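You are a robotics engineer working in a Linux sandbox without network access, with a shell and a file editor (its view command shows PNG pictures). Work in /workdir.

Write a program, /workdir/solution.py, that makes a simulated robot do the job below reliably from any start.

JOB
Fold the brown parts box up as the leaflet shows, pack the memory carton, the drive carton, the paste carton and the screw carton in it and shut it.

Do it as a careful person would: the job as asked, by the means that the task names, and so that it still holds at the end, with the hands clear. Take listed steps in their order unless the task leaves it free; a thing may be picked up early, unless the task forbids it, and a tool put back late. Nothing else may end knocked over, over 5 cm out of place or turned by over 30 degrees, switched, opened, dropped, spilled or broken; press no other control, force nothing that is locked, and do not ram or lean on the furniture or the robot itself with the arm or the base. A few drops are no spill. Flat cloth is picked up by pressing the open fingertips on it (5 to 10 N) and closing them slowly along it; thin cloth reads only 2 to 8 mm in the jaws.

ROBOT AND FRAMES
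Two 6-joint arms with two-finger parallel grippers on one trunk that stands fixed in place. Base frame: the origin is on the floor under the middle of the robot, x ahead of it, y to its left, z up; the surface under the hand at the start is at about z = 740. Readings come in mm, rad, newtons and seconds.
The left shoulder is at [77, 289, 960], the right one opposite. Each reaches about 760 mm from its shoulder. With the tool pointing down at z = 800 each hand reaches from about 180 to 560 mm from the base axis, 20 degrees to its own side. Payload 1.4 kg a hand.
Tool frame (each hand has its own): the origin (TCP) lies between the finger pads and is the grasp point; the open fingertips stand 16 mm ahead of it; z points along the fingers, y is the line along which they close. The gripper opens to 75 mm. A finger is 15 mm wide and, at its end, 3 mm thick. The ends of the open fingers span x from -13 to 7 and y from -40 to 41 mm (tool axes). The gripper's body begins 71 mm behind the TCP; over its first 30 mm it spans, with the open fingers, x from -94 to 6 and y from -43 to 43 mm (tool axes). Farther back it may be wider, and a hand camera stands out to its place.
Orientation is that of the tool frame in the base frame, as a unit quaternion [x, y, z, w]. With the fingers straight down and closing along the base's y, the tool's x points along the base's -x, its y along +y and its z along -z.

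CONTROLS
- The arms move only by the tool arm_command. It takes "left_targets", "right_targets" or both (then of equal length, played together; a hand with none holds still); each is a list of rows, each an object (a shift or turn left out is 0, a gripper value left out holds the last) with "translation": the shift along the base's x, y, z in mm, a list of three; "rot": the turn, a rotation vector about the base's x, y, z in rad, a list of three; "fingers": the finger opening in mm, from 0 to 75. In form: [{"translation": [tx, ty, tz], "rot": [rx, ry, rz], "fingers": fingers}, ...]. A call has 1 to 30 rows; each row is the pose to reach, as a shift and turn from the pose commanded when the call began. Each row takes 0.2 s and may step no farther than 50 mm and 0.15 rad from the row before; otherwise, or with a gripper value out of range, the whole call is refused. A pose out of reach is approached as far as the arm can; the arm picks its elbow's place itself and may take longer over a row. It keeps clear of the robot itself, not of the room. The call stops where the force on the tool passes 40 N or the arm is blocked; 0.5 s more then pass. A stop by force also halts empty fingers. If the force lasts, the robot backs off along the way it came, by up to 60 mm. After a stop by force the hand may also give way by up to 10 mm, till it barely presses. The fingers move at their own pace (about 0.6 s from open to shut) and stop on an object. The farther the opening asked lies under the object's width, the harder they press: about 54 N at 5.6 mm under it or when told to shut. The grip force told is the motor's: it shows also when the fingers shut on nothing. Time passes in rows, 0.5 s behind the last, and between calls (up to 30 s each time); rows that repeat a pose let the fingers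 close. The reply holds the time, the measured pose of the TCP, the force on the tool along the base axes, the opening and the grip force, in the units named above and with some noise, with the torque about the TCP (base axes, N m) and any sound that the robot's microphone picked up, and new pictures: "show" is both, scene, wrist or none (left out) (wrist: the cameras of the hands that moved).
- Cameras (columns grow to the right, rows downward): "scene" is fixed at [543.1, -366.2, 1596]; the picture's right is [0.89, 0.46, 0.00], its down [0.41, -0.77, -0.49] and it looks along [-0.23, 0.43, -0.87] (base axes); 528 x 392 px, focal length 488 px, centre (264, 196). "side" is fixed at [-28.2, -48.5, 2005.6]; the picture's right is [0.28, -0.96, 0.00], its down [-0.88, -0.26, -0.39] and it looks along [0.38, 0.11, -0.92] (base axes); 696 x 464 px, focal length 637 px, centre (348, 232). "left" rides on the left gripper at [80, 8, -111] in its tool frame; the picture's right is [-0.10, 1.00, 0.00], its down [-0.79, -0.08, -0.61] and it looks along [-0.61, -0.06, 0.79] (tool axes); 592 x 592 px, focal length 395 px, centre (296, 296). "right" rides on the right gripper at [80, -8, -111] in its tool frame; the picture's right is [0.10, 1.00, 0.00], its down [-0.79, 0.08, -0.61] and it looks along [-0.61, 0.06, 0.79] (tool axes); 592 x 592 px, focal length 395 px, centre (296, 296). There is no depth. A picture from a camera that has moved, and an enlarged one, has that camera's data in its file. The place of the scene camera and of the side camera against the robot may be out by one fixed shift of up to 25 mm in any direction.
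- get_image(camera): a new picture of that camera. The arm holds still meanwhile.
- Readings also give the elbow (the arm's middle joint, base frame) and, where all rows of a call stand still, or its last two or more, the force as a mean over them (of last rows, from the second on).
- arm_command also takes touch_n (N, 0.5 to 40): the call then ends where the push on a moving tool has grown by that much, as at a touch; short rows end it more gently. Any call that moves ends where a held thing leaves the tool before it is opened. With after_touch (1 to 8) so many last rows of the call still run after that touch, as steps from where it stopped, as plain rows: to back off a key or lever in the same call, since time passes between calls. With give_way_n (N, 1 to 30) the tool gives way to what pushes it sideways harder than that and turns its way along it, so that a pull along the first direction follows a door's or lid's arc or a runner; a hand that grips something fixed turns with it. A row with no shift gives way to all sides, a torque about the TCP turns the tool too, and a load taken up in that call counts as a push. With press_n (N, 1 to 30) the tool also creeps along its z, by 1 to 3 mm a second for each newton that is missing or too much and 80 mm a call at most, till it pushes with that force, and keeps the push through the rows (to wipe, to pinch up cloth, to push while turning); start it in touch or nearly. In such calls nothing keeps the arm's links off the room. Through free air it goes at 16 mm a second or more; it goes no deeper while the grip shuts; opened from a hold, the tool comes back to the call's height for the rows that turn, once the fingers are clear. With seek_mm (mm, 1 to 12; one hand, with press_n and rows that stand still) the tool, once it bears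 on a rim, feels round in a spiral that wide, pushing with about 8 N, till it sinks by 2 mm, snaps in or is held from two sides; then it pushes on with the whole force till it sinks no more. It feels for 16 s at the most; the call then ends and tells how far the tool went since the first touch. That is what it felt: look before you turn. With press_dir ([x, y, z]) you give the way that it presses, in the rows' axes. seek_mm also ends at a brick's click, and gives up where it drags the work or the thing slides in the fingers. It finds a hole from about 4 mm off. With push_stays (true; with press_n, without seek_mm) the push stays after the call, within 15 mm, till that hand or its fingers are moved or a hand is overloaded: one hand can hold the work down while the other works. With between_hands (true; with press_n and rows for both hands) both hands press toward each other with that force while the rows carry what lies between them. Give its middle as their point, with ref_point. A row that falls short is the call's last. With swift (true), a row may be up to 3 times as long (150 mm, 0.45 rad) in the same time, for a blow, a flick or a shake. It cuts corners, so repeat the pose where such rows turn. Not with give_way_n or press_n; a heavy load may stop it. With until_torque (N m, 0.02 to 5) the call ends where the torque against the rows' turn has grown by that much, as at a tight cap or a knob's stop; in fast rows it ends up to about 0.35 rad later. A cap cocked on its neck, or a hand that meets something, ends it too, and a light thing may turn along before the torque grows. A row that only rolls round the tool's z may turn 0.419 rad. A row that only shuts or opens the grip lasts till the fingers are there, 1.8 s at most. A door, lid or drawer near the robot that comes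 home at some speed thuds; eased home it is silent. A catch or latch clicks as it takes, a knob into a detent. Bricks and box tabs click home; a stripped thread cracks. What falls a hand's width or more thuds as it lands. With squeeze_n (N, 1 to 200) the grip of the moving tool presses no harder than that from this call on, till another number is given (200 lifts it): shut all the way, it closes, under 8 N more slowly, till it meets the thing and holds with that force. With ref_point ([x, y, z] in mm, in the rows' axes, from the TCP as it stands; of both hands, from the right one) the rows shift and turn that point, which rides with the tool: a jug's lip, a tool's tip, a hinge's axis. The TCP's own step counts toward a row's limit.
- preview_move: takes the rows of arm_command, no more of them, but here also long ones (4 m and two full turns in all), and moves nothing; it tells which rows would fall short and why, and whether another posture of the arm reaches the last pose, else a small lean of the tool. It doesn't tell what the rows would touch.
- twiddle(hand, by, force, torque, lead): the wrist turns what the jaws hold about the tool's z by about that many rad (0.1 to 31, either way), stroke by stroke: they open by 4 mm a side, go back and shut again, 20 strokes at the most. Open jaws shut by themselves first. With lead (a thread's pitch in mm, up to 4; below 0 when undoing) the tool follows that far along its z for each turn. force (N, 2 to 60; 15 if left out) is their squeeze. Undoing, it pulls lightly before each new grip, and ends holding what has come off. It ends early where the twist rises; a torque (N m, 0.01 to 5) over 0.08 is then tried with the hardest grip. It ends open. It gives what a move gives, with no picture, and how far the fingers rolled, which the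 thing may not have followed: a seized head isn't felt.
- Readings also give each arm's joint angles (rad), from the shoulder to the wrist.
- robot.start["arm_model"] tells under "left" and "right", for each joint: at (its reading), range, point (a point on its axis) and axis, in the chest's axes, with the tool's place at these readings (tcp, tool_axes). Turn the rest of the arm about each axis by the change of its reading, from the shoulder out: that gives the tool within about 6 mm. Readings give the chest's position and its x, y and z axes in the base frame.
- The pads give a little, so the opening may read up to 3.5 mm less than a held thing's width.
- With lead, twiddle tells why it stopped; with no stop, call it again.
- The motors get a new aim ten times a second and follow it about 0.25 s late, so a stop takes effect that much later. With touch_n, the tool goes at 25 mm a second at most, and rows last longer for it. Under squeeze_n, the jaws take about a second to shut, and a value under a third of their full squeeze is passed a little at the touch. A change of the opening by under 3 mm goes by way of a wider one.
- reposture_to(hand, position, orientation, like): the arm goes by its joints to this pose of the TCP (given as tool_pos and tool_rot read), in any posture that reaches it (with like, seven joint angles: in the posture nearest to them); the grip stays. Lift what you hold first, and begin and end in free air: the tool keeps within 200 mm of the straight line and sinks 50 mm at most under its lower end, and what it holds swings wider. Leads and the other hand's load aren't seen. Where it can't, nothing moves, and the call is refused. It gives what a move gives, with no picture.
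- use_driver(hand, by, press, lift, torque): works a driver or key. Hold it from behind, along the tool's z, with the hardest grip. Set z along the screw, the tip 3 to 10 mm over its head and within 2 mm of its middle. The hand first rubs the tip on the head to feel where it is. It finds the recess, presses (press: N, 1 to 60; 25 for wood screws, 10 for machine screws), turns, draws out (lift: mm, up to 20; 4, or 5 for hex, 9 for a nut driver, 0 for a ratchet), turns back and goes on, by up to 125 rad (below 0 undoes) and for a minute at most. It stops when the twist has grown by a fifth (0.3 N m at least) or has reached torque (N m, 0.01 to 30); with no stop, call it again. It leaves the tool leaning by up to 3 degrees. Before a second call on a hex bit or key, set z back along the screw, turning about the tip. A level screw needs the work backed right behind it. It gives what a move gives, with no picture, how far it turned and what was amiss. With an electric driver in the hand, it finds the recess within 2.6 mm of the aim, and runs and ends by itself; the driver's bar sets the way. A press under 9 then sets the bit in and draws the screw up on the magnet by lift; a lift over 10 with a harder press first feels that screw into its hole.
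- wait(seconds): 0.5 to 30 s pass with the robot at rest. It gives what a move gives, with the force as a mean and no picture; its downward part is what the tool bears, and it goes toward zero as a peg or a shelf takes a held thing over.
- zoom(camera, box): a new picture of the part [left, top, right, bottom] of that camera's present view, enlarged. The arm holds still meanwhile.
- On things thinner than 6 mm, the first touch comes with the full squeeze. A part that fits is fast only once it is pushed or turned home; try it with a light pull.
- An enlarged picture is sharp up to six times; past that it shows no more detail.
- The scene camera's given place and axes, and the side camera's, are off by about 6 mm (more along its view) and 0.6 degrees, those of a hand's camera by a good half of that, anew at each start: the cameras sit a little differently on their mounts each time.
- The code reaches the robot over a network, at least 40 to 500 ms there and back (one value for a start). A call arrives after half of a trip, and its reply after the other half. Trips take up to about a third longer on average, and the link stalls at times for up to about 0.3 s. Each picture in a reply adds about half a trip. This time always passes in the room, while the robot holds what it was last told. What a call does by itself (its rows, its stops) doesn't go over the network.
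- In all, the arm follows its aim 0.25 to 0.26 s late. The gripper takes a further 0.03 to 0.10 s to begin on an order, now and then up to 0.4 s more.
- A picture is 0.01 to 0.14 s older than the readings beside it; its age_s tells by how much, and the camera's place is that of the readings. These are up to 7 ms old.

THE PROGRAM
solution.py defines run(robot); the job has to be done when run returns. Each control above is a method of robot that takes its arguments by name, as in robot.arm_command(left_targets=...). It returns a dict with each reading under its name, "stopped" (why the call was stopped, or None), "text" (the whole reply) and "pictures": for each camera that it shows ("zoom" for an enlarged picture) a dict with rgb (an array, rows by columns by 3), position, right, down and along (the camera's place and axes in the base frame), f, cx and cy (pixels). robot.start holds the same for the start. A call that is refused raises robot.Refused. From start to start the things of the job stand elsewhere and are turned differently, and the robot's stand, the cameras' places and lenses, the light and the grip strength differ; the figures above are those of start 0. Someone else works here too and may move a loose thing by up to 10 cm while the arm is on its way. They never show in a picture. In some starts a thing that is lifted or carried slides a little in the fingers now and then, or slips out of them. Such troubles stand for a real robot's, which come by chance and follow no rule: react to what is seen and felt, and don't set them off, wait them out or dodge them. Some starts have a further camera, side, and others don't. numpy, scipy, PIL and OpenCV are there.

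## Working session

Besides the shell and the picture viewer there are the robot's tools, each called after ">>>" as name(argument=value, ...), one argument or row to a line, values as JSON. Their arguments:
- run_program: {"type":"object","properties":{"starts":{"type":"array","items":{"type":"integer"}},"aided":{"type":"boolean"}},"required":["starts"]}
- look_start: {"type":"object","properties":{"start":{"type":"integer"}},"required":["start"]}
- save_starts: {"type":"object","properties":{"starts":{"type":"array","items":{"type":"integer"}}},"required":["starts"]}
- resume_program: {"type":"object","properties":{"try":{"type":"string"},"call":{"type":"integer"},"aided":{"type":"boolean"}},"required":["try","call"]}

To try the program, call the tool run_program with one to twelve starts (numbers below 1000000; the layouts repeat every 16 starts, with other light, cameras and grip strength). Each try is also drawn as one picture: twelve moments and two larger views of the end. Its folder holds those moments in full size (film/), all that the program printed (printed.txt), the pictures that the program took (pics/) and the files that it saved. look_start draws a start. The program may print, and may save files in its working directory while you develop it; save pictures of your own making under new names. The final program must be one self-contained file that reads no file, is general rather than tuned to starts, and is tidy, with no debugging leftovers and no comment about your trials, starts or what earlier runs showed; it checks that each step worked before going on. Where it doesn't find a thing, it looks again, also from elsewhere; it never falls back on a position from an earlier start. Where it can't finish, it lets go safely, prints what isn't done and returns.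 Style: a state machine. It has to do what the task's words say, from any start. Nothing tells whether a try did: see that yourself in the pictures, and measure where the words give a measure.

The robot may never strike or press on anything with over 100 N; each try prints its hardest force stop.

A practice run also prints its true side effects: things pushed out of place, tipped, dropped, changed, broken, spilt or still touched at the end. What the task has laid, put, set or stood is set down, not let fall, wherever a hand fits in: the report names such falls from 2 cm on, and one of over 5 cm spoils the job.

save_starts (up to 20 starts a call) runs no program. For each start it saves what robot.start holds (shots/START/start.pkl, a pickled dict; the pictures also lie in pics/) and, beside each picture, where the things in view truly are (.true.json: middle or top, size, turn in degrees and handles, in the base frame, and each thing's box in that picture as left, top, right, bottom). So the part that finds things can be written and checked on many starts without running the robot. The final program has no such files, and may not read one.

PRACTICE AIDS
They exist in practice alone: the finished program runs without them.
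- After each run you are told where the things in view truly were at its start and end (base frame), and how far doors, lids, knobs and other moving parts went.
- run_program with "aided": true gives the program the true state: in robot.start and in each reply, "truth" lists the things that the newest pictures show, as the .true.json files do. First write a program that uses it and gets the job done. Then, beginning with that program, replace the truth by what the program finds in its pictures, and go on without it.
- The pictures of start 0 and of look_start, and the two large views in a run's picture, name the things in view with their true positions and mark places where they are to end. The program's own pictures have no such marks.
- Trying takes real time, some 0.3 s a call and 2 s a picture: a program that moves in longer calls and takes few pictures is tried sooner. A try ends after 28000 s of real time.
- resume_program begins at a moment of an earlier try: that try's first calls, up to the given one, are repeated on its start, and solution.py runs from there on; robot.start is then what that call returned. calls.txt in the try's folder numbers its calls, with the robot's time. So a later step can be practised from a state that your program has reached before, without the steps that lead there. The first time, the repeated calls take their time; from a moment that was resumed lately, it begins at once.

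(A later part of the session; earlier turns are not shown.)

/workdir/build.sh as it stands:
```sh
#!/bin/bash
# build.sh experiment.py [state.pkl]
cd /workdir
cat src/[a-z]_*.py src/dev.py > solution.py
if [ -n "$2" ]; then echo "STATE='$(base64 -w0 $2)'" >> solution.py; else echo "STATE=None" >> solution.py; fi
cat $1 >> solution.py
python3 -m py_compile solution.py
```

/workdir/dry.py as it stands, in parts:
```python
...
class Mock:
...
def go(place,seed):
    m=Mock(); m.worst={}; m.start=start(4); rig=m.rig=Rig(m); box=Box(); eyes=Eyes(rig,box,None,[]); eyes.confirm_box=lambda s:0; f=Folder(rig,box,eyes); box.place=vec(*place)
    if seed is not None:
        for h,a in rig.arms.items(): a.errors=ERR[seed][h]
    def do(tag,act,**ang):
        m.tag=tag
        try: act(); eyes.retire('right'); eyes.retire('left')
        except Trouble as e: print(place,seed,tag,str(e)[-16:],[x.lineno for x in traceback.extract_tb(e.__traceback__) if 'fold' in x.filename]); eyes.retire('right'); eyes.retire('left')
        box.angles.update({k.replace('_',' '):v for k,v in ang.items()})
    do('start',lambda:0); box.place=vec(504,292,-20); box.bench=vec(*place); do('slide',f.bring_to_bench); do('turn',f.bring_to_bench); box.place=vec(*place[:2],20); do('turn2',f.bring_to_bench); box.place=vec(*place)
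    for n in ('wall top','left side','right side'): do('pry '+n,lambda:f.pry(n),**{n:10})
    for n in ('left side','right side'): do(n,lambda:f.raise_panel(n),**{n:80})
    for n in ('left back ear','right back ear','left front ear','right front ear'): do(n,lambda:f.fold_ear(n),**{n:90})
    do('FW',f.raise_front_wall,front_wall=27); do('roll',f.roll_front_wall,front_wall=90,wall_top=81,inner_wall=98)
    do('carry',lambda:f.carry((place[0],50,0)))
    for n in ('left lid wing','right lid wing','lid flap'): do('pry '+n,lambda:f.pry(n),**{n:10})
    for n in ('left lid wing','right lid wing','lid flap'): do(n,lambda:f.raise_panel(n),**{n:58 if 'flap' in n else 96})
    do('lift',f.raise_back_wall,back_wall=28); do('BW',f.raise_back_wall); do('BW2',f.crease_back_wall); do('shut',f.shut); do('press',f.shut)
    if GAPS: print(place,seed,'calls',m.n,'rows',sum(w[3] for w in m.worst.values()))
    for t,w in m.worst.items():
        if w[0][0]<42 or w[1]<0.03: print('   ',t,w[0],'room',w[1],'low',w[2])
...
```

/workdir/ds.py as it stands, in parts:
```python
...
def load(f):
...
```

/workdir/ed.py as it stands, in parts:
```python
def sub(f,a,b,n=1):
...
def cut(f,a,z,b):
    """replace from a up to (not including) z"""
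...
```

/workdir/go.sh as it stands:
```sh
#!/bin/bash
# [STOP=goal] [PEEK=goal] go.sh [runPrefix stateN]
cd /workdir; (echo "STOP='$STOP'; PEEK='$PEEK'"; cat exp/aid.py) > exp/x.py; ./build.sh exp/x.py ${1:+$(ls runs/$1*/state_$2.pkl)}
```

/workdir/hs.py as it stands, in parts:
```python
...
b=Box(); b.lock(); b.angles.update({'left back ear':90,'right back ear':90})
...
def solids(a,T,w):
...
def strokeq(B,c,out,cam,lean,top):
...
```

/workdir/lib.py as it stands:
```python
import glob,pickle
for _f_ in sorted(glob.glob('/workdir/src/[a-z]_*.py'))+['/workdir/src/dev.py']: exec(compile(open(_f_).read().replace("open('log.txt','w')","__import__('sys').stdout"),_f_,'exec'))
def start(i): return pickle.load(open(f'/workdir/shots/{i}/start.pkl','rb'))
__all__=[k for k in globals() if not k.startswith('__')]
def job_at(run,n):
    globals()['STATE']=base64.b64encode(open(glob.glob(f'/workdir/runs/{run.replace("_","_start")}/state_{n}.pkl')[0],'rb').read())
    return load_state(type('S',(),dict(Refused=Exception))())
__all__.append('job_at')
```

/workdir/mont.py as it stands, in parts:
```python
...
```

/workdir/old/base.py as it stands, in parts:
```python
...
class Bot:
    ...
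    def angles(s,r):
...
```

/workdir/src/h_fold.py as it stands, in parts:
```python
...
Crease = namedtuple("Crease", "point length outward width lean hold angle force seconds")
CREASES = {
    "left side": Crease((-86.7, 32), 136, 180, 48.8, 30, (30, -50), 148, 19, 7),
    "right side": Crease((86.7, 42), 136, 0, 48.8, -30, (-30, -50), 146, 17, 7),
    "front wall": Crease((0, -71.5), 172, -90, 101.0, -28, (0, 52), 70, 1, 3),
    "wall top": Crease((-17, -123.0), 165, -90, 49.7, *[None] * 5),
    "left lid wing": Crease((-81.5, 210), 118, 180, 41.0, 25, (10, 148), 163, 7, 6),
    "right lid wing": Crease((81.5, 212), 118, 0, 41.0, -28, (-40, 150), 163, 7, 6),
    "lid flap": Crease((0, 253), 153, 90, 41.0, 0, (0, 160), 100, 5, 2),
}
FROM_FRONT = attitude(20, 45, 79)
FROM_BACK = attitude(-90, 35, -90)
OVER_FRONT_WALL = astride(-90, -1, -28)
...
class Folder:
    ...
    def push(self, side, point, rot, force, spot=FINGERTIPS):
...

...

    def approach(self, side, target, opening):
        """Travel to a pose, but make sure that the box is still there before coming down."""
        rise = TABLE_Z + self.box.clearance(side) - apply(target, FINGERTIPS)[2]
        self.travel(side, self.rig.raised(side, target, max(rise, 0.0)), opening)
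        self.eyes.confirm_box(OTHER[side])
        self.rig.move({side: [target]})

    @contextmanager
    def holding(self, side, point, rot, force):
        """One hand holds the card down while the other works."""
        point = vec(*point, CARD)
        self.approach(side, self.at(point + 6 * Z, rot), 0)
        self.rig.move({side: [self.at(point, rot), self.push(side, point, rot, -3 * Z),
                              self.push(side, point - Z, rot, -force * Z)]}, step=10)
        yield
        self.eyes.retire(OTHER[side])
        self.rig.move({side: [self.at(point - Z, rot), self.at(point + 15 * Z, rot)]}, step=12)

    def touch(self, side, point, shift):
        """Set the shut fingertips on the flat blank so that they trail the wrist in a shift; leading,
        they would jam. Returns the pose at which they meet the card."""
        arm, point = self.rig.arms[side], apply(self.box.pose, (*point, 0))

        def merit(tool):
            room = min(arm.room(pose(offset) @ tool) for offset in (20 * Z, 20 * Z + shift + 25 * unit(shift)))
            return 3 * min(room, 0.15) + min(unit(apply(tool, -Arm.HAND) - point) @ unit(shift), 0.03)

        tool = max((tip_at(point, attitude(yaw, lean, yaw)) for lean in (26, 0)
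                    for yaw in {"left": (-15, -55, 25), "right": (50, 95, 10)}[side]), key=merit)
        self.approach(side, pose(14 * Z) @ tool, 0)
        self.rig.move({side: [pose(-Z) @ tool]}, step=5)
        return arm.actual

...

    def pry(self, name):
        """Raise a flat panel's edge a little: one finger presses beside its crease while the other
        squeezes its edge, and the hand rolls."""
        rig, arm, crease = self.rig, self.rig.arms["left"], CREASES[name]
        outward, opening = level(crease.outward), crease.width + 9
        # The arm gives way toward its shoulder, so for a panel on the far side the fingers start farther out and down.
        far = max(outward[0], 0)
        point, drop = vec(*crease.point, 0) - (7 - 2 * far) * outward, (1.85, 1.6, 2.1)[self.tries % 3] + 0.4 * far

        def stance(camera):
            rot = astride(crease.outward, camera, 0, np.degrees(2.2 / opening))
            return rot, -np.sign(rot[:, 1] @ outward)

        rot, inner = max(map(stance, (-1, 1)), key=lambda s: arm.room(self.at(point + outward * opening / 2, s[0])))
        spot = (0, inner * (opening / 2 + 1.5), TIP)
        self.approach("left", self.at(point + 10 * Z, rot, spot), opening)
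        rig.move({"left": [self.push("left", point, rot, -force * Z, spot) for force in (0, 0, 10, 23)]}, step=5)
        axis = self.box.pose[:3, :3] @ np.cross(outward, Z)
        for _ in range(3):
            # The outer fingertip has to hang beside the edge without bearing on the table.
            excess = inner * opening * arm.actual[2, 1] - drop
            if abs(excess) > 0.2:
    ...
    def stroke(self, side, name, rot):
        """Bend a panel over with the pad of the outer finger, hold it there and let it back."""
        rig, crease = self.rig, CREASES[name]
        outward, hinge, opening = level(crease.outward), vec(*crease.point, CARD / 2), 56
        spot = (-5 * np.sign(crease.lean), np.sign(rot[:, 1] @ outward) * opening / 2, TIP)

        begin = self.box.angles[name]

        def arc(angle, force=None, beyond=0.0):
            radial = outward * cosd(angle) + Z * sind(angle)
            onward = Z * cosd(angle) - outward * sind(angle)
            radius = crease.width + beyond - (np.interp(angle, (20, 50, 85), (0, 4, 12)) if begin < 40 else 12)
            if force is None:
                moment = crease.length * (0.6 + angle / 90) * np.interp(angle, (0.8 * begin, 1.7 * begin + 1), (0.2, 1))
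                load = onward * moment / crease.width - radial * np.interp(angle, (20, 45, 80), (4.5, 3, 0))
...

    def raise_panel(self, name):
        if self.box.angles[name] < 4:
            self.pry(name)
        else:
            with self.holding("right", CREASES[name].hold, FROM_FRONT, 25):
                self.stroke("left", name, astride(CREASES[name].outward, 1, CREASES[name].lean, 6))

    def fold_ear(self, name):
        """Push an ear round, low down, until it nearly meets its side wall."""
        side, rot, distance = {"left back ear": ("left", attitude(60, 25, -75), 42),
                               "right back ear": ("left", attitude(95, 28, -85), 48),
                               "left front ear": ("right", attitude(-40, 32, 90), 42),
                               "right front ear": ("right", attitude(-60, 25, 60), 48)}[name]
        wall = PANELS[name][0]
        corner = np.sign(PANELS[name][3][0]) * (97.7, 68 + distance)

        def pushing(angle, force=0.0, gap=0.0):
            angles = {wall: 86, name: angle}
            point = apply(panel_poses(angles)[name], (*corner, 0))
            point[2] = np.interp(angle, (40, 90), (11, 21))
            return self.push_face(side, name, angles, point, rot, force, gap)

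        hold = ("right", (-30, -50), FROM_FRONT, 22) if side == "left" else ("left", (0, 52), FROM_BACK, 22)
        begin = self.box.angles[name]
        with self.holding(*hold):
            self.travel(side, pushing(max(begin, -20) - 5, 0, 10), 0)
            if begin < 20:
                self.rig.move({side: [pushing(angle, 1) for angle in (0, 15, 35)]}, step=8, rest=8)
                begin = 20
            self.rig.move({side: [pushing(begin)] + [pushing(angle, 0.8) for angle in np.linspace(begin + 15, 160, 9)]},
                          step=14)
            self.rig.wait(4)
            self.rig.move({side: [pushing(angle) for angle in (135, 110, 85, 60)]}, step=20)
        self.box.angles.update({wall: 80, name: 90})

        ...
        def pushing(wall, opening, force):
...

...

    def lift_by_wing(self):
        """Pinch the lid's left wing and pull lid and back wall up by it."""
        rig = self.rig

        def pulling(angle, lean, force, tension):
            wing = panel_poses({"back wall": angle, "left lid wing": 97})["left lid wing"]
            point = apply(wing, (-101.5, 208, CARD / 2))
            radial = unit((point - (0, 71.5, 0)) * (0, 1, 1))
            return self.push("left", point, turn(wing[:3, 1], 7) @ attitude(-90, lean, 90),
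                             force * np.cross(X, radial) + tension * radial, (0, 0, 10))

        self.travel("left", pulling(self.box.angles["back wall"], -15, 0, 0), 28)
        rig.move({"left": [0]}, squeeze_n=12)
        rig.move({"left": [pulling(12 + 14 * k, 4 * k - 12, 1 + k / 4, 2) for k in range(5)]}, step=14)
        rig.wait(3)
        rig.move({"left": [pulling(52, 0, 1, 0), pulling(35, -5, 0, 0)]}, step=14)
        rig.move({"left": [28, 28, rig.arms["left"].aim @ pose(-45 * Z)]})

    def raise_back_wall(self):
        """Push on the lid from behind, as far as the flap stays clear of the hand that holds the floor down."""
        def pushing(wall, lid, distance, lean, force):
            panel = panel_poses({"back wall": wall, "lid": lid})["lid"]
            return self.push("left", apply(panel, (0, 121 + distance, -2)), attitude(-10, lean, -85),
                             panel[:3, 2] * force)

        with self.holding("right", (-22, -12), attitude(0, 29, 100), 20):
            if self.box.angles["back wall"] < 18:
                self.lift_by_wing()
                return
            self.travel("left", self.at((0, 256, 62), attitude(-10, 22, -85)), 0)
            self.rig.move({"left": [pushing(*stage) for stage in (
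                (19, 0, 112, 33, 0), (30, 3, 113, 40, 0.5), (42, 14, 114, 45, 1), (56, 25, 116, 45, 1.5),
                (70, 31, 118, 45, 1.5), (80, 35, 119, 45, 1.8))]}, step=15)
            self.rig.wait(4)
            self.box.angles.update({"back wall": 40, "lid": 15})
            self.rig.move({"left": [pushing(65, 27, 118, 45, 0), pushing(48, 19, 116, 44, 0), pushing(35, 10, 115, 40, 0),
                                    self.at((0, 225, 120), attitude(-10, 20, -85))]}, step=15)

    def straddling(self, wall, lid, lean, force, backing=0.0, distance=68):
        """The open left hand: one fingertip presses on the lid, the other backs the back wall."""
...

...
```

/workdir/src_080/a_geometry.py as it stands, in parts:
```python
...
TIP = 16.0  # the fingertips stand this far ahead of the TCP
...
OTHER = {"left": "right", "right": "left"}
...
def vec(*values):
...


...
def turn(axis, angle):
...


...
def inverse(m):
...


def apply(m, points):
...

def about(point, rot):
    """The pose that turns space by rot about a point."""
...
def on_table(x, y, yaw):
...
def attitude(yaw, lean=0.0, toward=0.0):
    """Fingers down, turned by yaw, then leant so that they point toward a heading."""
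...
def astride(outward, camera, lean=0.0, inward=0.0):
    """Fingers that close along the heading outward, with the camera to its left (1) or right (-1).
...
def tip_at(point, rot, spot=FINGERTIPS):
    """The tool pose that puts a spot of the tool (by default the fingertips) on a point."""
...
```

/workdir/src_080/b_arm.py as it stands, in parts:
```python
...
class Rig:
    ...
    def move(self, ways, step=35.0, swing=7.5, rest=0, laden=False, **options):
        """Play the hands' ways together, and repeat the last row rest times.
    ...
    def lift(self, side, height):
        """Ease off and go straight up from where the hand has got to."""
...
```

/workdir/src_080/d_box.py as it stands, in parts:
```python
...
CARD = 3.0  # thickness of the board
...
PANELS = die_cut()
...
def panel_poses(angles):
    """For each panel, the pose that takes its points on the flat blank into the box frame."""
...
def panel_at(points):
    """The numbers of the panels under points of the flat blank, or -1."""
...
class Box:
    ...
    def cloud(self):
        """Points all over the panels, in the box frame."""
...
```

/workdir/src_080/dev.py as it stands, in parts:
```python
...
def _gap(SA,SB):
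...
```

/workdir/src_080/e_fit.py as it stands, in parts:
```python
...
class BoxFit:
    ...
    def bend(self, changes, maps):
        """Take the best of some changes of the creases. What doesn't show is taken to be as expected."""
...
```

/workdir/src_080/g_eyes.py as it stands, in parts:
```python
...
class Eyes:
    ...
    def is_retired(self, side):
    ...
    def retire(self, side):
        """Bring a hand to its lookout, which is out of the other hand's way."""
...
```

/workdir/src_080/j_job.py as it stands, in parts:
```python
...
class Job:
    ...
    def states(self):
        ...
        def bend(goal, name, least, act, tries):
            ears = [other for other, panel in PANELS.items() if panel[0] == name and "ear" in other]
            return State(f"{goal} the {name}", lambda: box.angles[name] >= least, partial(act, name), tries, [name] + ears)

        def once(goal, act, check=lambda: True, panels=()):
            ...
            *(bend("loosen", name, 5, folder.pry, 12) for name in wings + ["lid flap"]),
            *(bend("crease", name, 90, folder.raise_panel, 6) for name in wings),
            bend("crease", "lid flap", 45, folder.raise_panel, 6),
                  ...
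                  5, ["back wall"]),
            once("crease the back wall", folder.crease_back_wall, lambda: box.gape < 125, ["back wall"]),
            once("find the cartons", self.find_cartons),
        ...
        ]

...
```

```bash
cd /workdir && cat > hs2.py <<'E'
from hs import *
R=[r for r in pickle.load(open('/tmp/hs50.pkl','rb')) if r[0]>=52 and r[6]>.13 and r[2]<170]; print(len(R))
B=on_table(395,50,0)
for name,c,out,cam,lean,top in (('LW',(-81.5,210),180,1,25,163),('RW',(81.5,212),0,1,-28,163),('FL',(0,253),90,1,0,100)):
    room,Q=strokeq(B,c,out,cam,lean,top)
    now=min(_gap(q,solids(A['right'],B@tip_at((*CREASES[{'LW':'left lid wing','RW':'right lid wing','FL':'lid flap'}[name]].hold,3),FROM_FRONT),0)) for q in Q)
    G=sorted(((min(_gap(q,r[7][0]) for q in Q[::2]),)+r[:7] for r in R),key=lambda g:-g[0][0])
    print(name,'room',round(room,2),'now',now)
    for g in G[:14]: print('   ',g[0],[int(x) for x in g[1:7]],g[7])
E
OMP_NUM_THREADS=1 timeout 550 python3 hs2.py
```

```text
220Traceback (most recent call last):
  File "/workdir/hs2.py", line 6, in <module>
    now=min(_gap(q,solids(A['right'],B@tip_at((*CREASES[{'LW':'left lid wing','RW':'right lid wing','FL':'lid flap'}[name]].hold,3),FROM_FRONT),0)) for q in Q)
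  File "/workdir/hs2.py", line 6, in <genexpr>
    now=min(_gap(q,solids(A['right'],B@tip_at((*CREASES[{'LW':'left lid wing','RW':'right lid wing','FL':'lid flap'}[name]].hold,3),FROM_FRONT),0)) for q in Q)
            ^^^^
NameError: name '_gap' is not defined
```

```bash
cd /workdir && sed -i '1a from lib import *' hs2.py && OMP_NUM_THREADS=1 timeout 550 python3 hs2.py
```

```text
220
LW room 0.2 now (51, 'f1', 'f1')
    (64, 'f1', 'f1') [52, 0, 135, 0, 32, 60] 0.48
    (52, 'cam', 'cam') [52, 0, 135, -20, 25, 60] 0.24
    (51, 'cam', 'j5') [60, 0, 135, -20, 25, 40] 0.28
    (49, 'cam', 'j5') [60, 50, 135, 40, 39, 40] 0.28
    (49, 'f1', 'f2') [60, 50, 135, 100, 39, 60] 0.46
    (47, 'cam', 'j5') [52, 0, 135, 0, 39, 40] 0.78
    (44, 'cam', 'body') [52, 0, 135, 120, 39, 100] 0.32
    (44, 'f1', 'f1') [56, 50, 165, 0, 46, 40] 0.49
    (43, 'cam', 'j5') [60, 0, 135, 0, 32, 40] 0.51
    (43, 'cam', 'j5') [56, 50, 135, 120, 39, 60] 0.58
    (42, 'cam', 'body') [52, 0, 135, 60, 39, 80] 0.44
    (41, 'cam', 'j5') [60, 50, 135, -20, 39, 20] 0.4
    (36, 'cam', 'j5') [60, 50, 135, 120, 32, 60] 0.22
    (35, 'f1', 'f1') [52, 0, 165, 0, 39, 60] 0.54
RW room 0.47 now (8, 'f2', 'f2')
    (75, 'f1', 'f1') [60, -50, 135, 100, 53, 20] 0.83
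    (68, 'f2', 'f2') [60, -50, 135, 100, 46, 20] 0.77
    (62, 'f2', 'f2') [60, -50, 135, 80, 53, 20] 0.85
    (58, 'f1', 'f1') [60, -50, 165, 100, 53, 20] 0.64
    (58, 'f1', 'f1') [60, -50, 165, 100, 53, 40] 0.97
    (57, 'f2', 'f2') [60, -50, 135, 100, 39, 20] 0.61
    (57, 'f1', 'f1') [60, -50, 165, 100, 46, 20] 0.48
    (56, 'f1', 'f1') [60, -50, 165, 80, 53, 20] 0.64
    (52, 'f2', 'f2') [60, -50, 165, 100, 39, 20] 0.24
    (52, 'f2', 'f2') [60, -50, 165, 140, 39, 40] 0.66
    (52, 'f2', 'cam') [60, -50, 165, 160, 32, 20] 0.35
    (52, 'f2', 'f2') [52, -50, 165, 160, 32, 40] 0.32
    (50, 'f2', 'f2') [60, -50, 135, 80, 46, 20] 0.75
    (50, 'f2', 'f2') [60, -50, 165, 80, 46, 20] 0.46
FL room 0.38 now (20, 'f2', 'f2')
    (56, 'cam', 'j5') [60, -50, 135, 100, 53, 20] 0.83
    (50, 'cam', 'j5') [60, -50, 135, 80, 53, 20] 0.85
    (49, 'cam', 'body') [60, -50, 165, 100, 53, 20] 0.64
    (45, 'cam', 'body') [60, -50, 165, 100, 53, 40] 0.97
    (40, 'f2', 'f2') [52, 0, 135, 0, 32, 60] 0.48
    (39, 'cam', 'j5') [60, -50, 135, 100, 46, 20] 0.77
    (38, 'f2', 'f2') [60, -50, 135, 80, 39, 40] 0.87
    (38, 'cam', 'j5') [60, -50, 165, 80, 46, 40] 0.85
    (38, 'cam', 'body') [52, -50, 165, 120, 39, 60] 0.87
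    (36, 'f2', 'f2') [52, 0, 135, 0, 39, 40] 0.78
    (35, 'cam', 'j5') [60, -50, 165, 100, 46, 20] 0.48
    (35, 'f1', 'f2') [52, -50, 165, 140, 32, 80] 0.65
    (35, 'cam', 'j5') [60, -50, 165, 140, 39, 40] 0.66
    (33, 'cam', 'j5') [60, -50, 135, 60, 53, 0] 0.17
```

```bash
cd /workdir && cat > hs3.py <<'E'
from hs import *
from lib import *
def dist(S,B,c,tip):
    c=c[np.linalg.norm(c-tip,axis=1)>28]
    return min((round(float((c@h[:,:3].T+h[:,3]).max(1).min())),k) for k,v in S.items() for h in [ConvexHull(apply(inverse(B),v)).equations])
def clear(side,u,v,rot,ang,x,BW=50,Y0=50):
    B=on_table(x,Y0,0); b.angles.update({'back wall':BW,'left lid wing':10,'right lid wing':10,'lid flap':10,**ang}); c=b.cloud(); out=[];room=9
    for s in (0,.5,1):
        M=about((0,71.5,1.5),turn(-X,BW*s)); tip=apply(M@panel_poses(b.angles)['lid'],(u,v,3)); T=B@tip_at(tip,rot)
        out.append(dist(solids(A[side],T,0),B,apply(M,c),tip)); room=min(room,A[side].room(T),A[side].room(A[side].pushing(T,-25*Z*(s==1))))
    return min(out),round(float(room),2),T
if __name__=='__main__':
  B=on_table(395,50,0)
  for name,c,out,cam,lean,top,ang,pts in (('RW',(81.5,212),0,1,-28,163,{'right lid wing':96,'left lid wing':96,'lid flap':58},((-45,145),(-25,145))),('FL',(0,253),90,1,0,100,{'right lid wing':96,'left lid wing':96,'lid flap':58},((-45,158),(0,158),(40,158))),('LW',(-81.5,210),180,1,25,163,{'right lid wing':96,'left lid wing':96,'lid flap':58},((10,145),(45,145)))):
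    Q=strokeq(B,c,out,cam,lean,top)[1]
    for at in ((0,34,60),(0,38,55),(20,36,55),(60,40,50),(80,42,40),(90,42,50),(110,42,60),(120,40,70)):
        for p in pts:
            r=[clear('right',*p,attitude(*at),ang,x) for x in (395,440)]
            print(name,at,p,'card',min(r[0][0],r[1][0]),'room',min(r[0][1],r[1][1]),'hand',min(_gap(q,solids(A['right'],r[0][2],0)) for q in Q))
E
OMP_NUM_THREADS=1 timeout 550 python3 hs3.py
```

```text
RW (0, 34, 60) (-45, 145) card (2, 'f1') room 0.78 hand (16, 'f2', 'f2')
RW (0, 34, 60) (-25, 145) card (3, 'f1') room 0.67 hand (15, 'f2', 'f2')
RW (0, 38, 55) (-45, 145) card (0, 'f1') room 0.92 hand (19, 'f2', 'f2')
RW (0, 38, 55) (-25, 145) card (0, 'f1') room 0.82 hand (19, 'f2', 'f2')
RW (20, 36, 55) (-45, 145) card (1, 'f2') room 0.79 hand (0, 'f2', 'body')
RW (20, 36, 55) (-25, 145) card (4, 'cam') room 0.68 hand (0, 'body', 'body')
RW (60, 40, 50) (-45, 145) card (-4, 'f2') room 0.86 hand (0, 'f2', 'f2')
RW (60, 40, 50) (-25, 145) card (-10, 'cam') room 0.77 hand (0, 'f2', 'body')
RW (80, 42, 40) (-45, 145) card (-15, 'f2') room 0.86 hand (29, 'f2', 'f2')
RW (80, 42, 40) (-25, 145) card (-12, 'f2') room 0.79 hand (9, 'f2', 'f2')
RW (90, 42, 50) (-45, 145) card (-10, 'f2') room 0.95 hand (33, 'f2', 'f2')
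RW (90, 42, 50) (-25, 145) card (-13, 'f2') room 0.87 hand (13, 'f2', 'f2')
RW (110, 42, 60) (-45, 145) card (-10, 'cam') room 1.02 hand (44, 'f2', 'f2')
RW (110, 42, 60) (-25, 145) card (-10, 'cam') room 0.95 hand (26, 'f2', 'f2')
RW (120, 40, 70) (-45, 145) card (-11, 'cam') room 0.99 hand (43, 'f2', 'body')
RW (120, 40, 70) (-25, 145) card (-10, 'cam') room 0.91 hand (26, 'f2', 'f2')
FL (0, 34, 60) (-45, 158) card (4, 'f2') room 0.69 hand (21, 'f2', 'f2')
FL (0, 34, 60) (0, 158) card (12, 'body') room 0.37 hand (20, 'f2', 'f2')
FL (0, 34, 60) (40, 158) card (-5, 'body') room -0.18 hand (20, 'f1', 'f2')
FL (0, 38, 55) (-45, 158) card (1, 'f2') room 0.84 hand (26, 'f2', 'f2')
FL (0, 38, 55) (0, 158) card (9, 'f2') room 0.58 hand (23, 'f2', 'f2')
FL (0, 38, 55) (40, 158) card (-3, 'f2') room 0.21 hand (22, 'f1', 'f2')
FL (20, 36, 55) (-45, 158) card (2, 'f1') room 0.7 hand (0, 'f2', 'f2')
FL (20, 36, 55) (0, 158) card (2, 'cam') room 0.4 hand (0, 'f2', 'f2')
FL (20, 36, 55) (40, 158) card (-5, 'cam') room -0.18 hand (0, 'f2', 'f2')
FL (60, 40, 50) (-45, 158) card (-3, 'f1') room 0.77 hand (9, 'f2', 'f2')
FL (60, 40, 50) (0, 158) card (-10, 'cam') room 0.53 hand (0, 'body', 'body')
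FL (60, 40, 50) (40, 158) card (-7, 'cam') room 0.18 hand (0, 'body', 'body')
FL (80, 42, 40) (-45, 158) card (-15, 'f2') room 0.77 hand (31, 'cam', 'j5')
FL (80, 42, 40) (0, 158) card (-7, 'cam') room 0.57 hand (0, 'body', 'body')
FL (80, 42, 40) (40, 158) card (-7, 'cam') room 0.29 hand (0, 'body', 'body')
FL (90, 42, 50) (-45, 158) card (-10, 'f2') room 0.86 hand (40, 'f2', 'f2')
FL (90, 42, 50) (0, 158) card (-11, 'cam') room 0.66 hand (0, 'body', 'body')
FL (90, 42, 50) (40, 158) card (-10, 'cam') room 0.41 hand (0, 'body', 'body')
FL (110, 42, 60) (-45, 158) card (-10, 'cam') room 0.94 hand (44, 'cam', 'body')
FL (110, 42, 60) (0, 158) card (-10, 'cam') room 0.75 hand (9, 'f2', 'f2')
FL (110, 42, 60) (40, 158) card (-11, 'cam') room 0.52 hand (0, 'body', 'body')
FL (120, 40, 70) (-45, 158) card (-9, 'cam') room 0.91 hand (46, 'cam', 'body')
FL (120, 40, 70) (0, 158) card (-9, 'cam') room 0.7 hand (9, 'f2', 'f2')
FL (120, 40, 70) (40, 158) card (-9, 'cam') room 0.44 hand (0, 'body', 'body')
LW (0, 34, 60) (10, 145) card (3, 'f2') room 0.4 hand (54, 'f1', 'f1')
LW (0, 34, 60) (45, 145) card (-10, 'body') room -0.18 hand (63, 'f1', 'f1')
LW (0, 38, 55) (10, 145) card (4, 'cam') room 0.61 hand (54, 'f1', 'f1')
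LW (0, 38, 55) (45, 145) card (-10, 'body') room 0.31 hand (62, 'f1', 'f1')
LW (20, 36, 55) (10, 145) card (-11, 'cam') room 0.44 hand (53, 'f1', 'f1')
LW (20, 36, 55) (45, 145) card (0, 'cam') room -0.05 hand (63, 'f1', 'f1')
LW (60, 40, 50) (10, 145) card (-11, 'cam') room 0.58 hand (23, 'cam', 'body')
LW (60, 40, 50) (45, 145) card (-10, 'cam') room 0.31 hand (39, 'f2', 'f2')
LW (80, 42, 40) (10, 145) card (-10, 'cam') room 0.63 hand (0, 'cam', 'j5')
LW (80, 42, 40) (45, 145) card (-10, 'cam') room 0.4 hand (10, 'cam', 'j5')
LW (90, 42, 50) (10, 145) card (-11, 'cam') room 0.71 hand (10, 'cam', 'j5')
LW (90, 42, 50) (45, 145) card (-11, 'cam') room 0.5 hand (24, 'f1', 'f2')
LW (110, 42, 60) (10, 145) card (-10, 'cam') room 0.79 hand (23, 'cam', 'j5')
LW (110, 42, 60) (45, 145) card (-10, 'cam') room 0.59 hand (35, 'f1', 'f2')
LW (120, 40, 70) (10, 145) card (-10, 'cam') room 0.74 hand (28, 'cam', 'body')
LW (120, 40, 70) (45, 145) card (-11, 'cam') room 0.51 hand (42, 'f1', 'f2')
```

```bash
cd /workdir && cp -r src src_081 && cat src/[a-z]_*.py > fallback_081.py && python3 - <<'E'
from ed import *
cut('h_','    @contextmanager\n    def holding','    def touch(','''    def rising(self, point, rot):
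        """Poses that follow a point of the card from the table up to where it rests, and a little beyond."""
        name = list(PANELS)[panel_at(point)]
        wall, lid = self.box.angles["back wall"] + 7, self.box.angles["lid"]
        panels = [panel_poses({"back wall": share * wall, "lid": share * lid})[name] for share in np.linspace(0, 1, 6)]
        return [self.at(apply(panel, point), rot) for panel in panels] + [self.at(apply(panels[-1], point + 8 * Z), rot)]

    @contextmanager
    def holding(self, side, point, rot, force):
        """One hand holds the card down while the other works. If that is the raised lid, the box tips back."""
        point = vec(*point, CARD)
        way = self.rising(point, rot)[::-1]
        self.approach(side, way[0], 0)
        self.rig.move({side: way + [self.push(side, point, rot, -3 * Z), self.push(side, point - Z, rot, -force * Z)]},
                      step=10)
        yield
        self.eyes.retire(OTHER[side])
        self.rig.move({side: self.rising(point, rot)}, step=10)

''')
sub('h_','''    "left lid wing": Crease((-81.5, 210), 118, 180, 41.0, 25, (10, 148), 163, 7, 6),
    "right lid wing": Crease((81.5, 212), 118, 0, 41.0, -28, (-40, 150), 163, 7, 6),
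    "lid flap": Crease((0, 253), 153, 90, 41.0, 0, (0, 160), 100, 5, 2),
''','''    "back wall": Crease((0, 71.5), 173, -90, 144.5, -28, (-10, 215), 87, 2.5, 8),
    "left lid wing": Crease((-81.5, 210), 118, 180, 41.0, 25, (0, 148), 163, 7, 6),
    "right lid wing": Crease((81.5, 212), 118, 0, 41.0, -28, (-25, 147), 163, 7, 6),
    "lid flap": Crease((0, 253), 153, 90, 41.0, 0, (-5, 158), 100, 5, 2),
''')
sub('h_','''FROM_BACK =''','''OVER_BOX = attitude(-4, 34, 58)
FROM_ABOVE = attitude(0, 20, -20)
FROM_BACK =''')
sub('h_','''vec(*crease.point, CARD / 2), 56
        spot = (-5 * np.sign(crease.lean), np.sign(rot[:, 1] @ outward) * opening / 2, TIP)

''','''vec(*crease.point, CARD / 2), 75 if name == "back wall" else 56
        spot = (-5 * np.sign(crease.lean), np.sign(rot[:, 1] @ outward) * opening / 2, TIP)
''')
cut('h_','    def raise_panel','    def fold_ear','''    def raise_panel(self, name):
        with self.holding("right", CREASES[name].hold, OVER_BOX if "lid" in name else FROM_FRONT, 25):
            if self.box.angles[name] < 4:
                self.pry(name)
            else:
                self.stroke("left", name, astride(CREASES[name].outward, 1, CREASES[name].lean, 6))

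''')
cut('h_','    def lift_by_wing','    def straddling','''    def raise_back_wall(self):
        """Hold the lid down and tip the box up onto its back wall, which rises as the box is let down."""
        with self.holding("left", CREASES["back wall"].hold, FROM_ABOVE, 25):
            self.stroke("right", "back wall", astride(-90, -1, CREASES["back wall"].lean, 6))

''')
cut('j_','            *(bend("crease", name, 90','            once("crease the back wall"','''            bend("raise", "back wall", 38, lambda _: folder.raise_back_wall(), 5),
            *(bend("fold", name, 90, folder.raise_panel, 6) for name in wings[::-1]),
            bend("fold", "lid flap", 45, folder.raise_panel, 6),
''')
sub('j_','''partial(act, name), tries, [name] + ears)''','''partial(act, name), tries,
                         ["back wall"] * (goal == "fold") + [name] + ears)''')
E
grep -n "clearance" src/*.py; grep -n "loosen the lid flap" runs/078_start{96,99,102,103}/log.txt; for s in 96 99; do ls runs/078_start$s/state* | tr '\n' ' '| sed 's/runs.078_start[0-9]*.//g'; echo; done
```

```text
src/d_box.py:152:    def clearance(self, side):
src/g_eyes.py:37:            self.rig.travel(side, self.LOOKOUTS[side], 0, self.box.clearance(side))
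src/g_eyes.py:131:        self.rig.travel("right", station, 0, self.box.clearance("right"))
src/h_fold.py:65:        self.rig.travel(side, target, opening, self.box.clearance(side))
src/h_fold.py:69:        rise = TABLE_Z + self.box.clearance(side) - apply(target, FINGERTIPS)[2]
src/i_pack.py:238:        rig.travel("right", hover, opening, self.box.clearance("right"))
runs/078_start96/log.txt:211:#345 647s loosen the lid flap -> [393.7  53.5   2.1] LS=90 RS=90 LF=90 RF=90 LB=92 RB=92 FW=90 WT=81 IW=98 FL=12 LW=10 RW=8 q0.43 t1 
runs/078_start99/log.txt:215:#344 679s loosen the lid flap -> [436.2  52.7  -0.1] LS=90 RS=90 LF=90 RF=90 LB=92 RB=90 FW=90 WT=81 IW=98 FL=12 LW=14 RW=10 q0.55 t1 
runs/078_start102/log.txt:254:#389 704s loosen the lid flap -> [435.4  52.4  -0.2] LS=90 RS=90 LF=90 RF=90 LB=92 RB=92 FW=90 WT=81 IW=98 FL=10 LW=14 RW=5 q0.54 t1 
runs/078_start103/log.txt:323:#444 783s loosen the lid flap -> [436.8  57.8  -0.3] LS=90 RS=90 LF=90 RF=90 LB=91 RB=91 FW=90 WT=81 IW=98 FL=13 LW=12 RW=12 q0.56 t1 
state_110.pkl state_126.pkl state_140.pkl state_158.pkl state_176.pkl state_192.pkl state_208.pkl state_224.pkl state_240.pkl state_262.pkl state_289.pkl state_300.pkl state_317.pkl state_331.pkl state_345.pkl state_363.pkl state_381.pkl state_399.pkl state_416.pkl state_431.pkl state_445.pkl state_459.pkl state_46.pkl state_477.pkl state_495.pkl state_513.pkl state_531.pkl state_537.pkl state_558.pkl state_57.pkl state_96.pkl 
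state_108.pkl state_123.pkl state_140.pkl state_158.pkl state_176.pkl state_192.pkl state_208.pkl state_224.pkl state_240.pkl state_262.pkl state_290.pkl state_301.pkl state_316.pkl state_330.pkl state_344.pkl state_362.pkl state_380.pkl state_398.pkl state_415.pkl state_430.pkl state_444.pkl state_45.pkl state_458.pkl state_476.pkl state_489.pkl state_517.pkl state_534.pkl state_552.pkl state_56.pkl state_570.pkl state_576.pkl state_597.pkl state_93.pkl 
```

```bash
cd /workdir && python3 - <<'E'
from ed import *
sub('h_','''CREASES["back wall"].lean, 6))
''','''CREASES["back wall"].lean, 6))
            self.rig.lift("right", 85)
''')
s=open('dry.py').read()
s=s.replace("""    for n in ('left lid wing','right lid wing','lid flap'): do(n,""","""    do('BW',f.raise_back_wall,back_wall=48)
    for n in ('left lid wing','right lid wing','lid flap'): box.angles[n]=0; do('repry '+n,lambda:f.raise_panel(n),**{n:10})
    for n in ('left lid wing','right lid wing','lid flap'): do(n,""").replace("do('lift',f.raise_back_wall,back_wall=28); do('BW',f.raise_back_wall); ","")
s=s.replace("""    for n in ('left side','right side'): do(n,""","""    for n in ('left side','right side'): box.angles[n]=0; do('repry '+n,lambda:f.raise_panel(n),**{n:10})
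    for n in ('left side','right side'): do(n,""")
open('dry.py','w').write(s)
E
GAPS=1 OMP_NUM_THREADS=1 timeout 550 python3 dry.py "[((440,158,2),3),((393,150,0),5)]"
```

```text
(440, 158, 2) 3 calls 368 rows 3129
    repry left side (13, 'f2', 'body') room 0.383 low 4
    repry right side (34, 'cam', 'body') room 0.233 low 6
    FW (38, 'body', 'f2') room 0.206 low 48
    roll (27, 'f1', 'f2') room 0.383 low 48
    BW (35, 'j4', 'f2') room 0.078 low 61
    repry left lid wing (0, 'body', 'body') room 0.135 low 20
    repry right lid wing (11, 'cam', 'j5') room 0.142 low 20
    repry lid flap (37, 'mot', 'j5') room 0.143 low 19
    right lid wing (21, 'f1', 'j5') room 0.117 low 20
    lid flap (35, 'f1', 'j5') room 0.12 low 19
    shut (31, 'f1', 'body') room 0.113 low 58Traceback (most recent call last):
  File "/workdir/dry.py", line 46, in <module>
    for p,s in eval(sys.argv[1]) if len(sys.argv)>1 else (((395,160,0),0),((435,160,0),0)): go(p,s)
                                                                                            ~~^^^^^
  File "/workdir/dry.py", line 24, in go
    for h,a in rig.arms.items(): a.errors=ERR[seed][h]
                                          ~~~^^^^^^
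KeyError: 5
```

```bash
cd /workdir && python3 - <<'E'
from ed import *
sub('h_','def pry(self, name):','def pry(self, name, cameras=(-1, 1)):')
sub('h_','max(map(stance, (-1, 1))','max(map(stance, cameras)')
sub('h_','''                self.pry(name)
''','''                self.pry(name, (1,))
''')
E
python3 -c "import pickle;print(pickle.load(open('errors.pkl','rb')).keys())"
GAPS=1 OMP_NUM_THREADS=1 timeout 550 python3 dry.py "[((440,158,2),3),((393,150,0),4)]"; STOP="find the cartons" PEEK="back wall" ./go.sh 078_start96 345
```

```text
dict_keys([0, 3, 14, 19, 2, 4, 18, 30])
(440, 158, 2) 3 calls 368 rows 3140
    repry right side (15, 'f1', 'body') room 0.133 low 6
    FW (38, 'body', 'f2') room 0.206 low 48
    roll (27, 'f1', 'f2') room 0.383 low 48
    BW (35, 'j4', 'f2') room 0.078 low 61
    repry left lid wing (19, 'cam', 'body') room 0.102 low 20
    repry right lid wing (0, 'body', 'j5') room 0.106 low 20
    repry lid flap (37, 'mot', 'j5') room 0.143 low 19
    right lid wing (21, 'f1', 'j5') room 0.117 low 20
    lid flap (35, 'f1', 'j5') room 0.12 low 19
    shut (31, 'f1', 'body') room 0.113 low 58
(393, 150, 0) 4 calls 368 rows 3067
    repry right side (35, 'f1', 'body') room 0.182 low 9
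    roll (36, 'f1', 'f2') room 0.312 low 45
    BW (41, 'j4', 'f2') room 0.312 low 61
    repry left lid wing (22, 'cam', 'j5') room 0.096 low 21
    repry right lid wing (0, 'f1', 'j5') room 0.146 low 22
    right lid wing (36, 'f1', 'j5') room 0.071 low 22
```

```bash
cd /workdir && python3 - <<'E'
from ed import *
sub('h_','def pry(self, name, cameras=(-1, 1)):','def pry(self, name):')
sub('h_','''        rot, inner = max(map(stance, cameras), key=lambda s: arm.room(self.at(point + outward * opening / 2, s[0])))
''','''        rot = max((astride(crease.outward, camera, 0, np.degrees(2.2 / opening)) for camera in (-1, 1)), key=merit)
        inner = -np.sign(rot[:, 1] @ outward)
''')
cut('h_','        def stance(camera)','        rot = max((astride','''        def merit(rot):
            """The arm's room to move. If the right hand is near, the left one's bulk has to face away."""
            return arm.room(self.at(point + outward * opening / 2, rot)) - rot[1, 0] * (not self.eyes.is_retired("right"))

''')
sub('h_','self.pry(name, (1,))','self.pry(name)')
E
GAPS=1 OMP_NUM_THREADS=1 timeout 550 python3 dry.py "[((393,150,0),4)]"; STOP="find the cartons" PEEK="back wall" ./go.sh 078_start96 345
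```

```text
(393, 150, 0) 4 calls 368 rows 3107
    roll (36, 'f1', 'f2') room 0.312 low 45
    BW (41, 'j4', 'f2') room 0.312 low 61
    repry left lid wing (22, 'cam', 'j5') room 0.096 low 21
    repry right lid wing (30, 'cam', 'j5') room 0.073 low 22
    right lid wing (36, 'f1', 'j5') room 0.071 low 22
```

>>> resume_program(
  try="078_start96",
  call=345,
  aided=true,
)

```text
start 96: the program ran to its end; ended at 720 s after 35 calls; force stops 0; side effects: none; picture: runs/081_start96/film.png
truly, at the start (base frame, mm): brown parts box middle [424.0, 154.0, 741.0], turned 2.0 degrees; memory carton middle [430.0, -137.0, 749.0], turned -165.0 degrees; brown parts box inside top [424.0, 155.0, 743.0], turned 2.0 degrees; drive carton middle [450.0, -212.0, 749.0], turned 9.0 degrees; paste carton middle [544.0, -87.0, 750.0], turned -18.0 degrees; screw carton middle [625.0, -134.0, 750.0], turned -144.0 degrees; thumb screw middle [333.0, -600.0, 789.0], turned -90.0 degrees; red shroud middle [375.0, -520.0, 787.0], turned -90.0 degrees; thumb screw middle [333.0, -440.0, 789.0], turned -90.0 degrees; black fan middle [375.0, -556.0, 775.0], turned -90.0 degrees; black fan middle [375.0, -484.0, 775.0], turned -90.0 degrees; thumb screw middle [417.0, -600.0, 789.0], turned -90.0 degrees; graphics card middle [371.0, -517.0, 766.0], turned -90.0 degrees; thumb screw middle [417.0, -440.0, 789.0], turned -90.0 degrees; brown parts box left side middle [313.0, 150.0, 741.0], turned to 0.0 degrees (shut 90.0, open 0.0); brown parts box left front ear middle [316.0, 53.0, 742.0], turned to 0.0 degrees (shut 90.0, open 0.0)
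truly, at the end (base frame, mm): brown parts box middle [394.0, 77.0, 787.0], turned 2.0 degrees; memory carton middle [430.0, -137.0, 749.0], turned -165.0 degrees; brown parts box inside top [394.0, 79.0, 787.0], turned 2.0 degrees; drive carton middle [450.0, -212.0, 749.0], turned 9.0 degrees; paste carton middle [544.0, -87.0, 750.0], turned -18.0 degrees; screw carton middle [625.0, -134.0, 750.0], turned -144.0 degrees; brown parts box left front ear middle [337.0, 39.0, 850.0], turned to 89.6 degrees (shut 90.0, open 0.0); brown parts box front wall middle [395.0, 37.0, 852.0], turned to 89.5 degrees (shut 90.0, open 0.0); brown parts box wall top middle [394.0, 56.0, 869.0], turned to 79.8 degrees (shut 90.0, open 0.0); brown parts box inner wall middle [395.0, 44.0, 848.0], turned to 99.2 degrees (shut 90.0, open 0.0); brown parts box left lid wing middle [288.0, 248.0, 746.0], turned to 12.6 degrees (shut 90.0, open 0.0); brown parts box right front ear middle [453.0, 42.0, 850.0], turned to 89.6 degrees (shut 90.0, open 0.0); brown parts box left side middle [306.0, 90.0, 806.0], turned to 88.7 degrees (shut 90.0, open 0.0); brown parts box left back ear middle [332.0, 144.0, 763.0], turned to 90.7 degrees (shut 90.0, open 0.0); brown parts box lid middle [388.0, 248.0, 742.0], turned to -0.0 degrees (shut 90.0, open 0.0); brown parts box lid flap middle [386.0, 334.0, 746.0], turned to 11.9 degrees (shut 90.0, open 0.0)
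truly, parts that move: brown parts box left side turns from 90 (shut) to 0 (open) degrees: 0 at the start, 0 to 147.1 on the way, 88.7 at the end; brown parts box left front ear turns from 90 (shut) to 0 (open) degrees: 0 at the start, -29.6 to 152.5 on the way, 89.6 at the end; brown parts box front wall turns from 90 (shut) to 0 (open) degrees: 0 at the start, -0.2 to 90.5 on the way, 89.5 at the end; brown parts box wall top turns from 90 (shut) to 0 (open) degrees: 0 at the start, 0 to 98 on the way, 79.8 at the end; brown parts box left back ear turns from 90 (shut) to 0 (open) degrees: 0 at the start, -27.5 to 158.5 on the way, 90.7 at the end; brown parts box inner wall turns from 90 (shut) to 0 (open) degrees: 0 at the start, 0 to 110.6 on the way, 99.2 at the end; brown parts box back wall turns from 90 (shut) to 0 (open) degrees: 0 at the start, -0.8 to 90.5 on the way, 39.6 at the end; brown parts box right side turns from 90 (shut) to 0 (open) degrees: 0 at the start, 0 to 147.5 on the way, 88.7 at the end
```

```bash
cd /workdir && cat runs/081_start96/log.txt | cut -c1-200; python3 mont.py 4 300 runs/081_start96/p*.jpg runs/081_start96/film/11*
```

```text
#348 0s loosen the lid flap -> [393.7  53.5   2.1] LS=90 RS=90 LF=90 RF=90 LB=92 RB=91 FW=90 WT=81 IW=98 FL=13 LW=10 RW=8 q0.43 t1 
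 #349 652s l tip(-8.6,212.0,77.1) lag(1,-1,1) F(2,0,0) g0.0/40 dz-0.0
 #350 T LS=89 RS=89 LB=92 RB=90 WT=80 FL=12 LW=13 RW=9 (394,61,742,2,0)
 #351 653s l tip(-9.0,214.7,30.0) lag(1,2,2) F(-0,1,3) g0.0/40 dz-0.0
 #352 656s l tip(-15.9,215.8,0.2) lag(23,-7,9) F(2,1,18) g0.0/39 dz-0.0
 #353 659s r tip(4.4,-41.7,14.8) lag(-0,1,1) F(-1,-1,2) g75.1/0 dz8.1
 #354 661s r tip(3.6,-44.0,4.8) lag(5,1,6) F(-1,0,11) g74.7/0 dz7.7
 #355 T LS=89 RS=89 LF=90 RF=90 FW=90 WT=80 IW=99 FL=12 LW=13 (394,61,742,2,0)
 #356 662s r tip(2.1,-39.6,5.2) lag(1,-20,-1) F(-4,-9,9) g75.1/0 dz7.2
 #357 T LS=89 RS=89 LF=90 RF=90 FW=90 WT=80 IW=99 FL=12 LW=13 (394,61,742,2,0)
 #358 664s r tip(2.7,-32.5,9.2) lag(-6,-16,-7) F(-2,-5,-2) g75.1/0 dz9.2
 #359 T LS=89 RS=89 LF=90 RF=90 FW=90 WT=80 IW=99 FL=12 LW=13 (394,61,742,2,0)
 #360 669s r tip(8.4,108.3,151.2) lag(2,-4,8) F(-1,-0,9) g75.1/0 dz10.5
 #361 T LF=90 RF=90 FW=90 WT=80 IW=99 BW=90 FL=12 LW=13 RW=9 (392,133,813,2,90)
 #363 681s r tip(3.8,-25.2,90.5) lag(-0,-1,-1) F(2,5,0) g75.1/0 dz7.3
 #364 T LS=89 RS=89 LF=90 RF=90 FW=90 WT=80 IW=99 FL=12 LW=13 (394,77,787,2,40)
 #365 684s r tip(4.7,-24.8,173.0) lag(1,1,-3) F(0,1,-2) g75.1/0 dz7.1
 #366 687s r tip(-81.5,-160.8,240.9) lag(0,-0,-2) F(3,2,2) g0.0/42 dz-0.0
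 #367 692s l tip(-9.7,135.2,130.1) lag(0,-2,1) F(-1,0,-2) g0.0/39 dz-0.0
 #368 695s l tip(-73.1,203.7,237.1) lag(1,1,-0) F(-1,1,-2) g0.0/39 dz0.0
While trying to raise the back wall: the box can't be made out
While trying to raise the back wall: the box can't be made out
While trying to raise the back wall: the box can't be made out
Not done: raise the back wall, fold the right lid wing, fold the left lid wing, fold the lid flap, crease the back wall, find the cartons, pack the memory carton, pack the drive carton, pack the paste
mem 262 cpu 34.308875546
```

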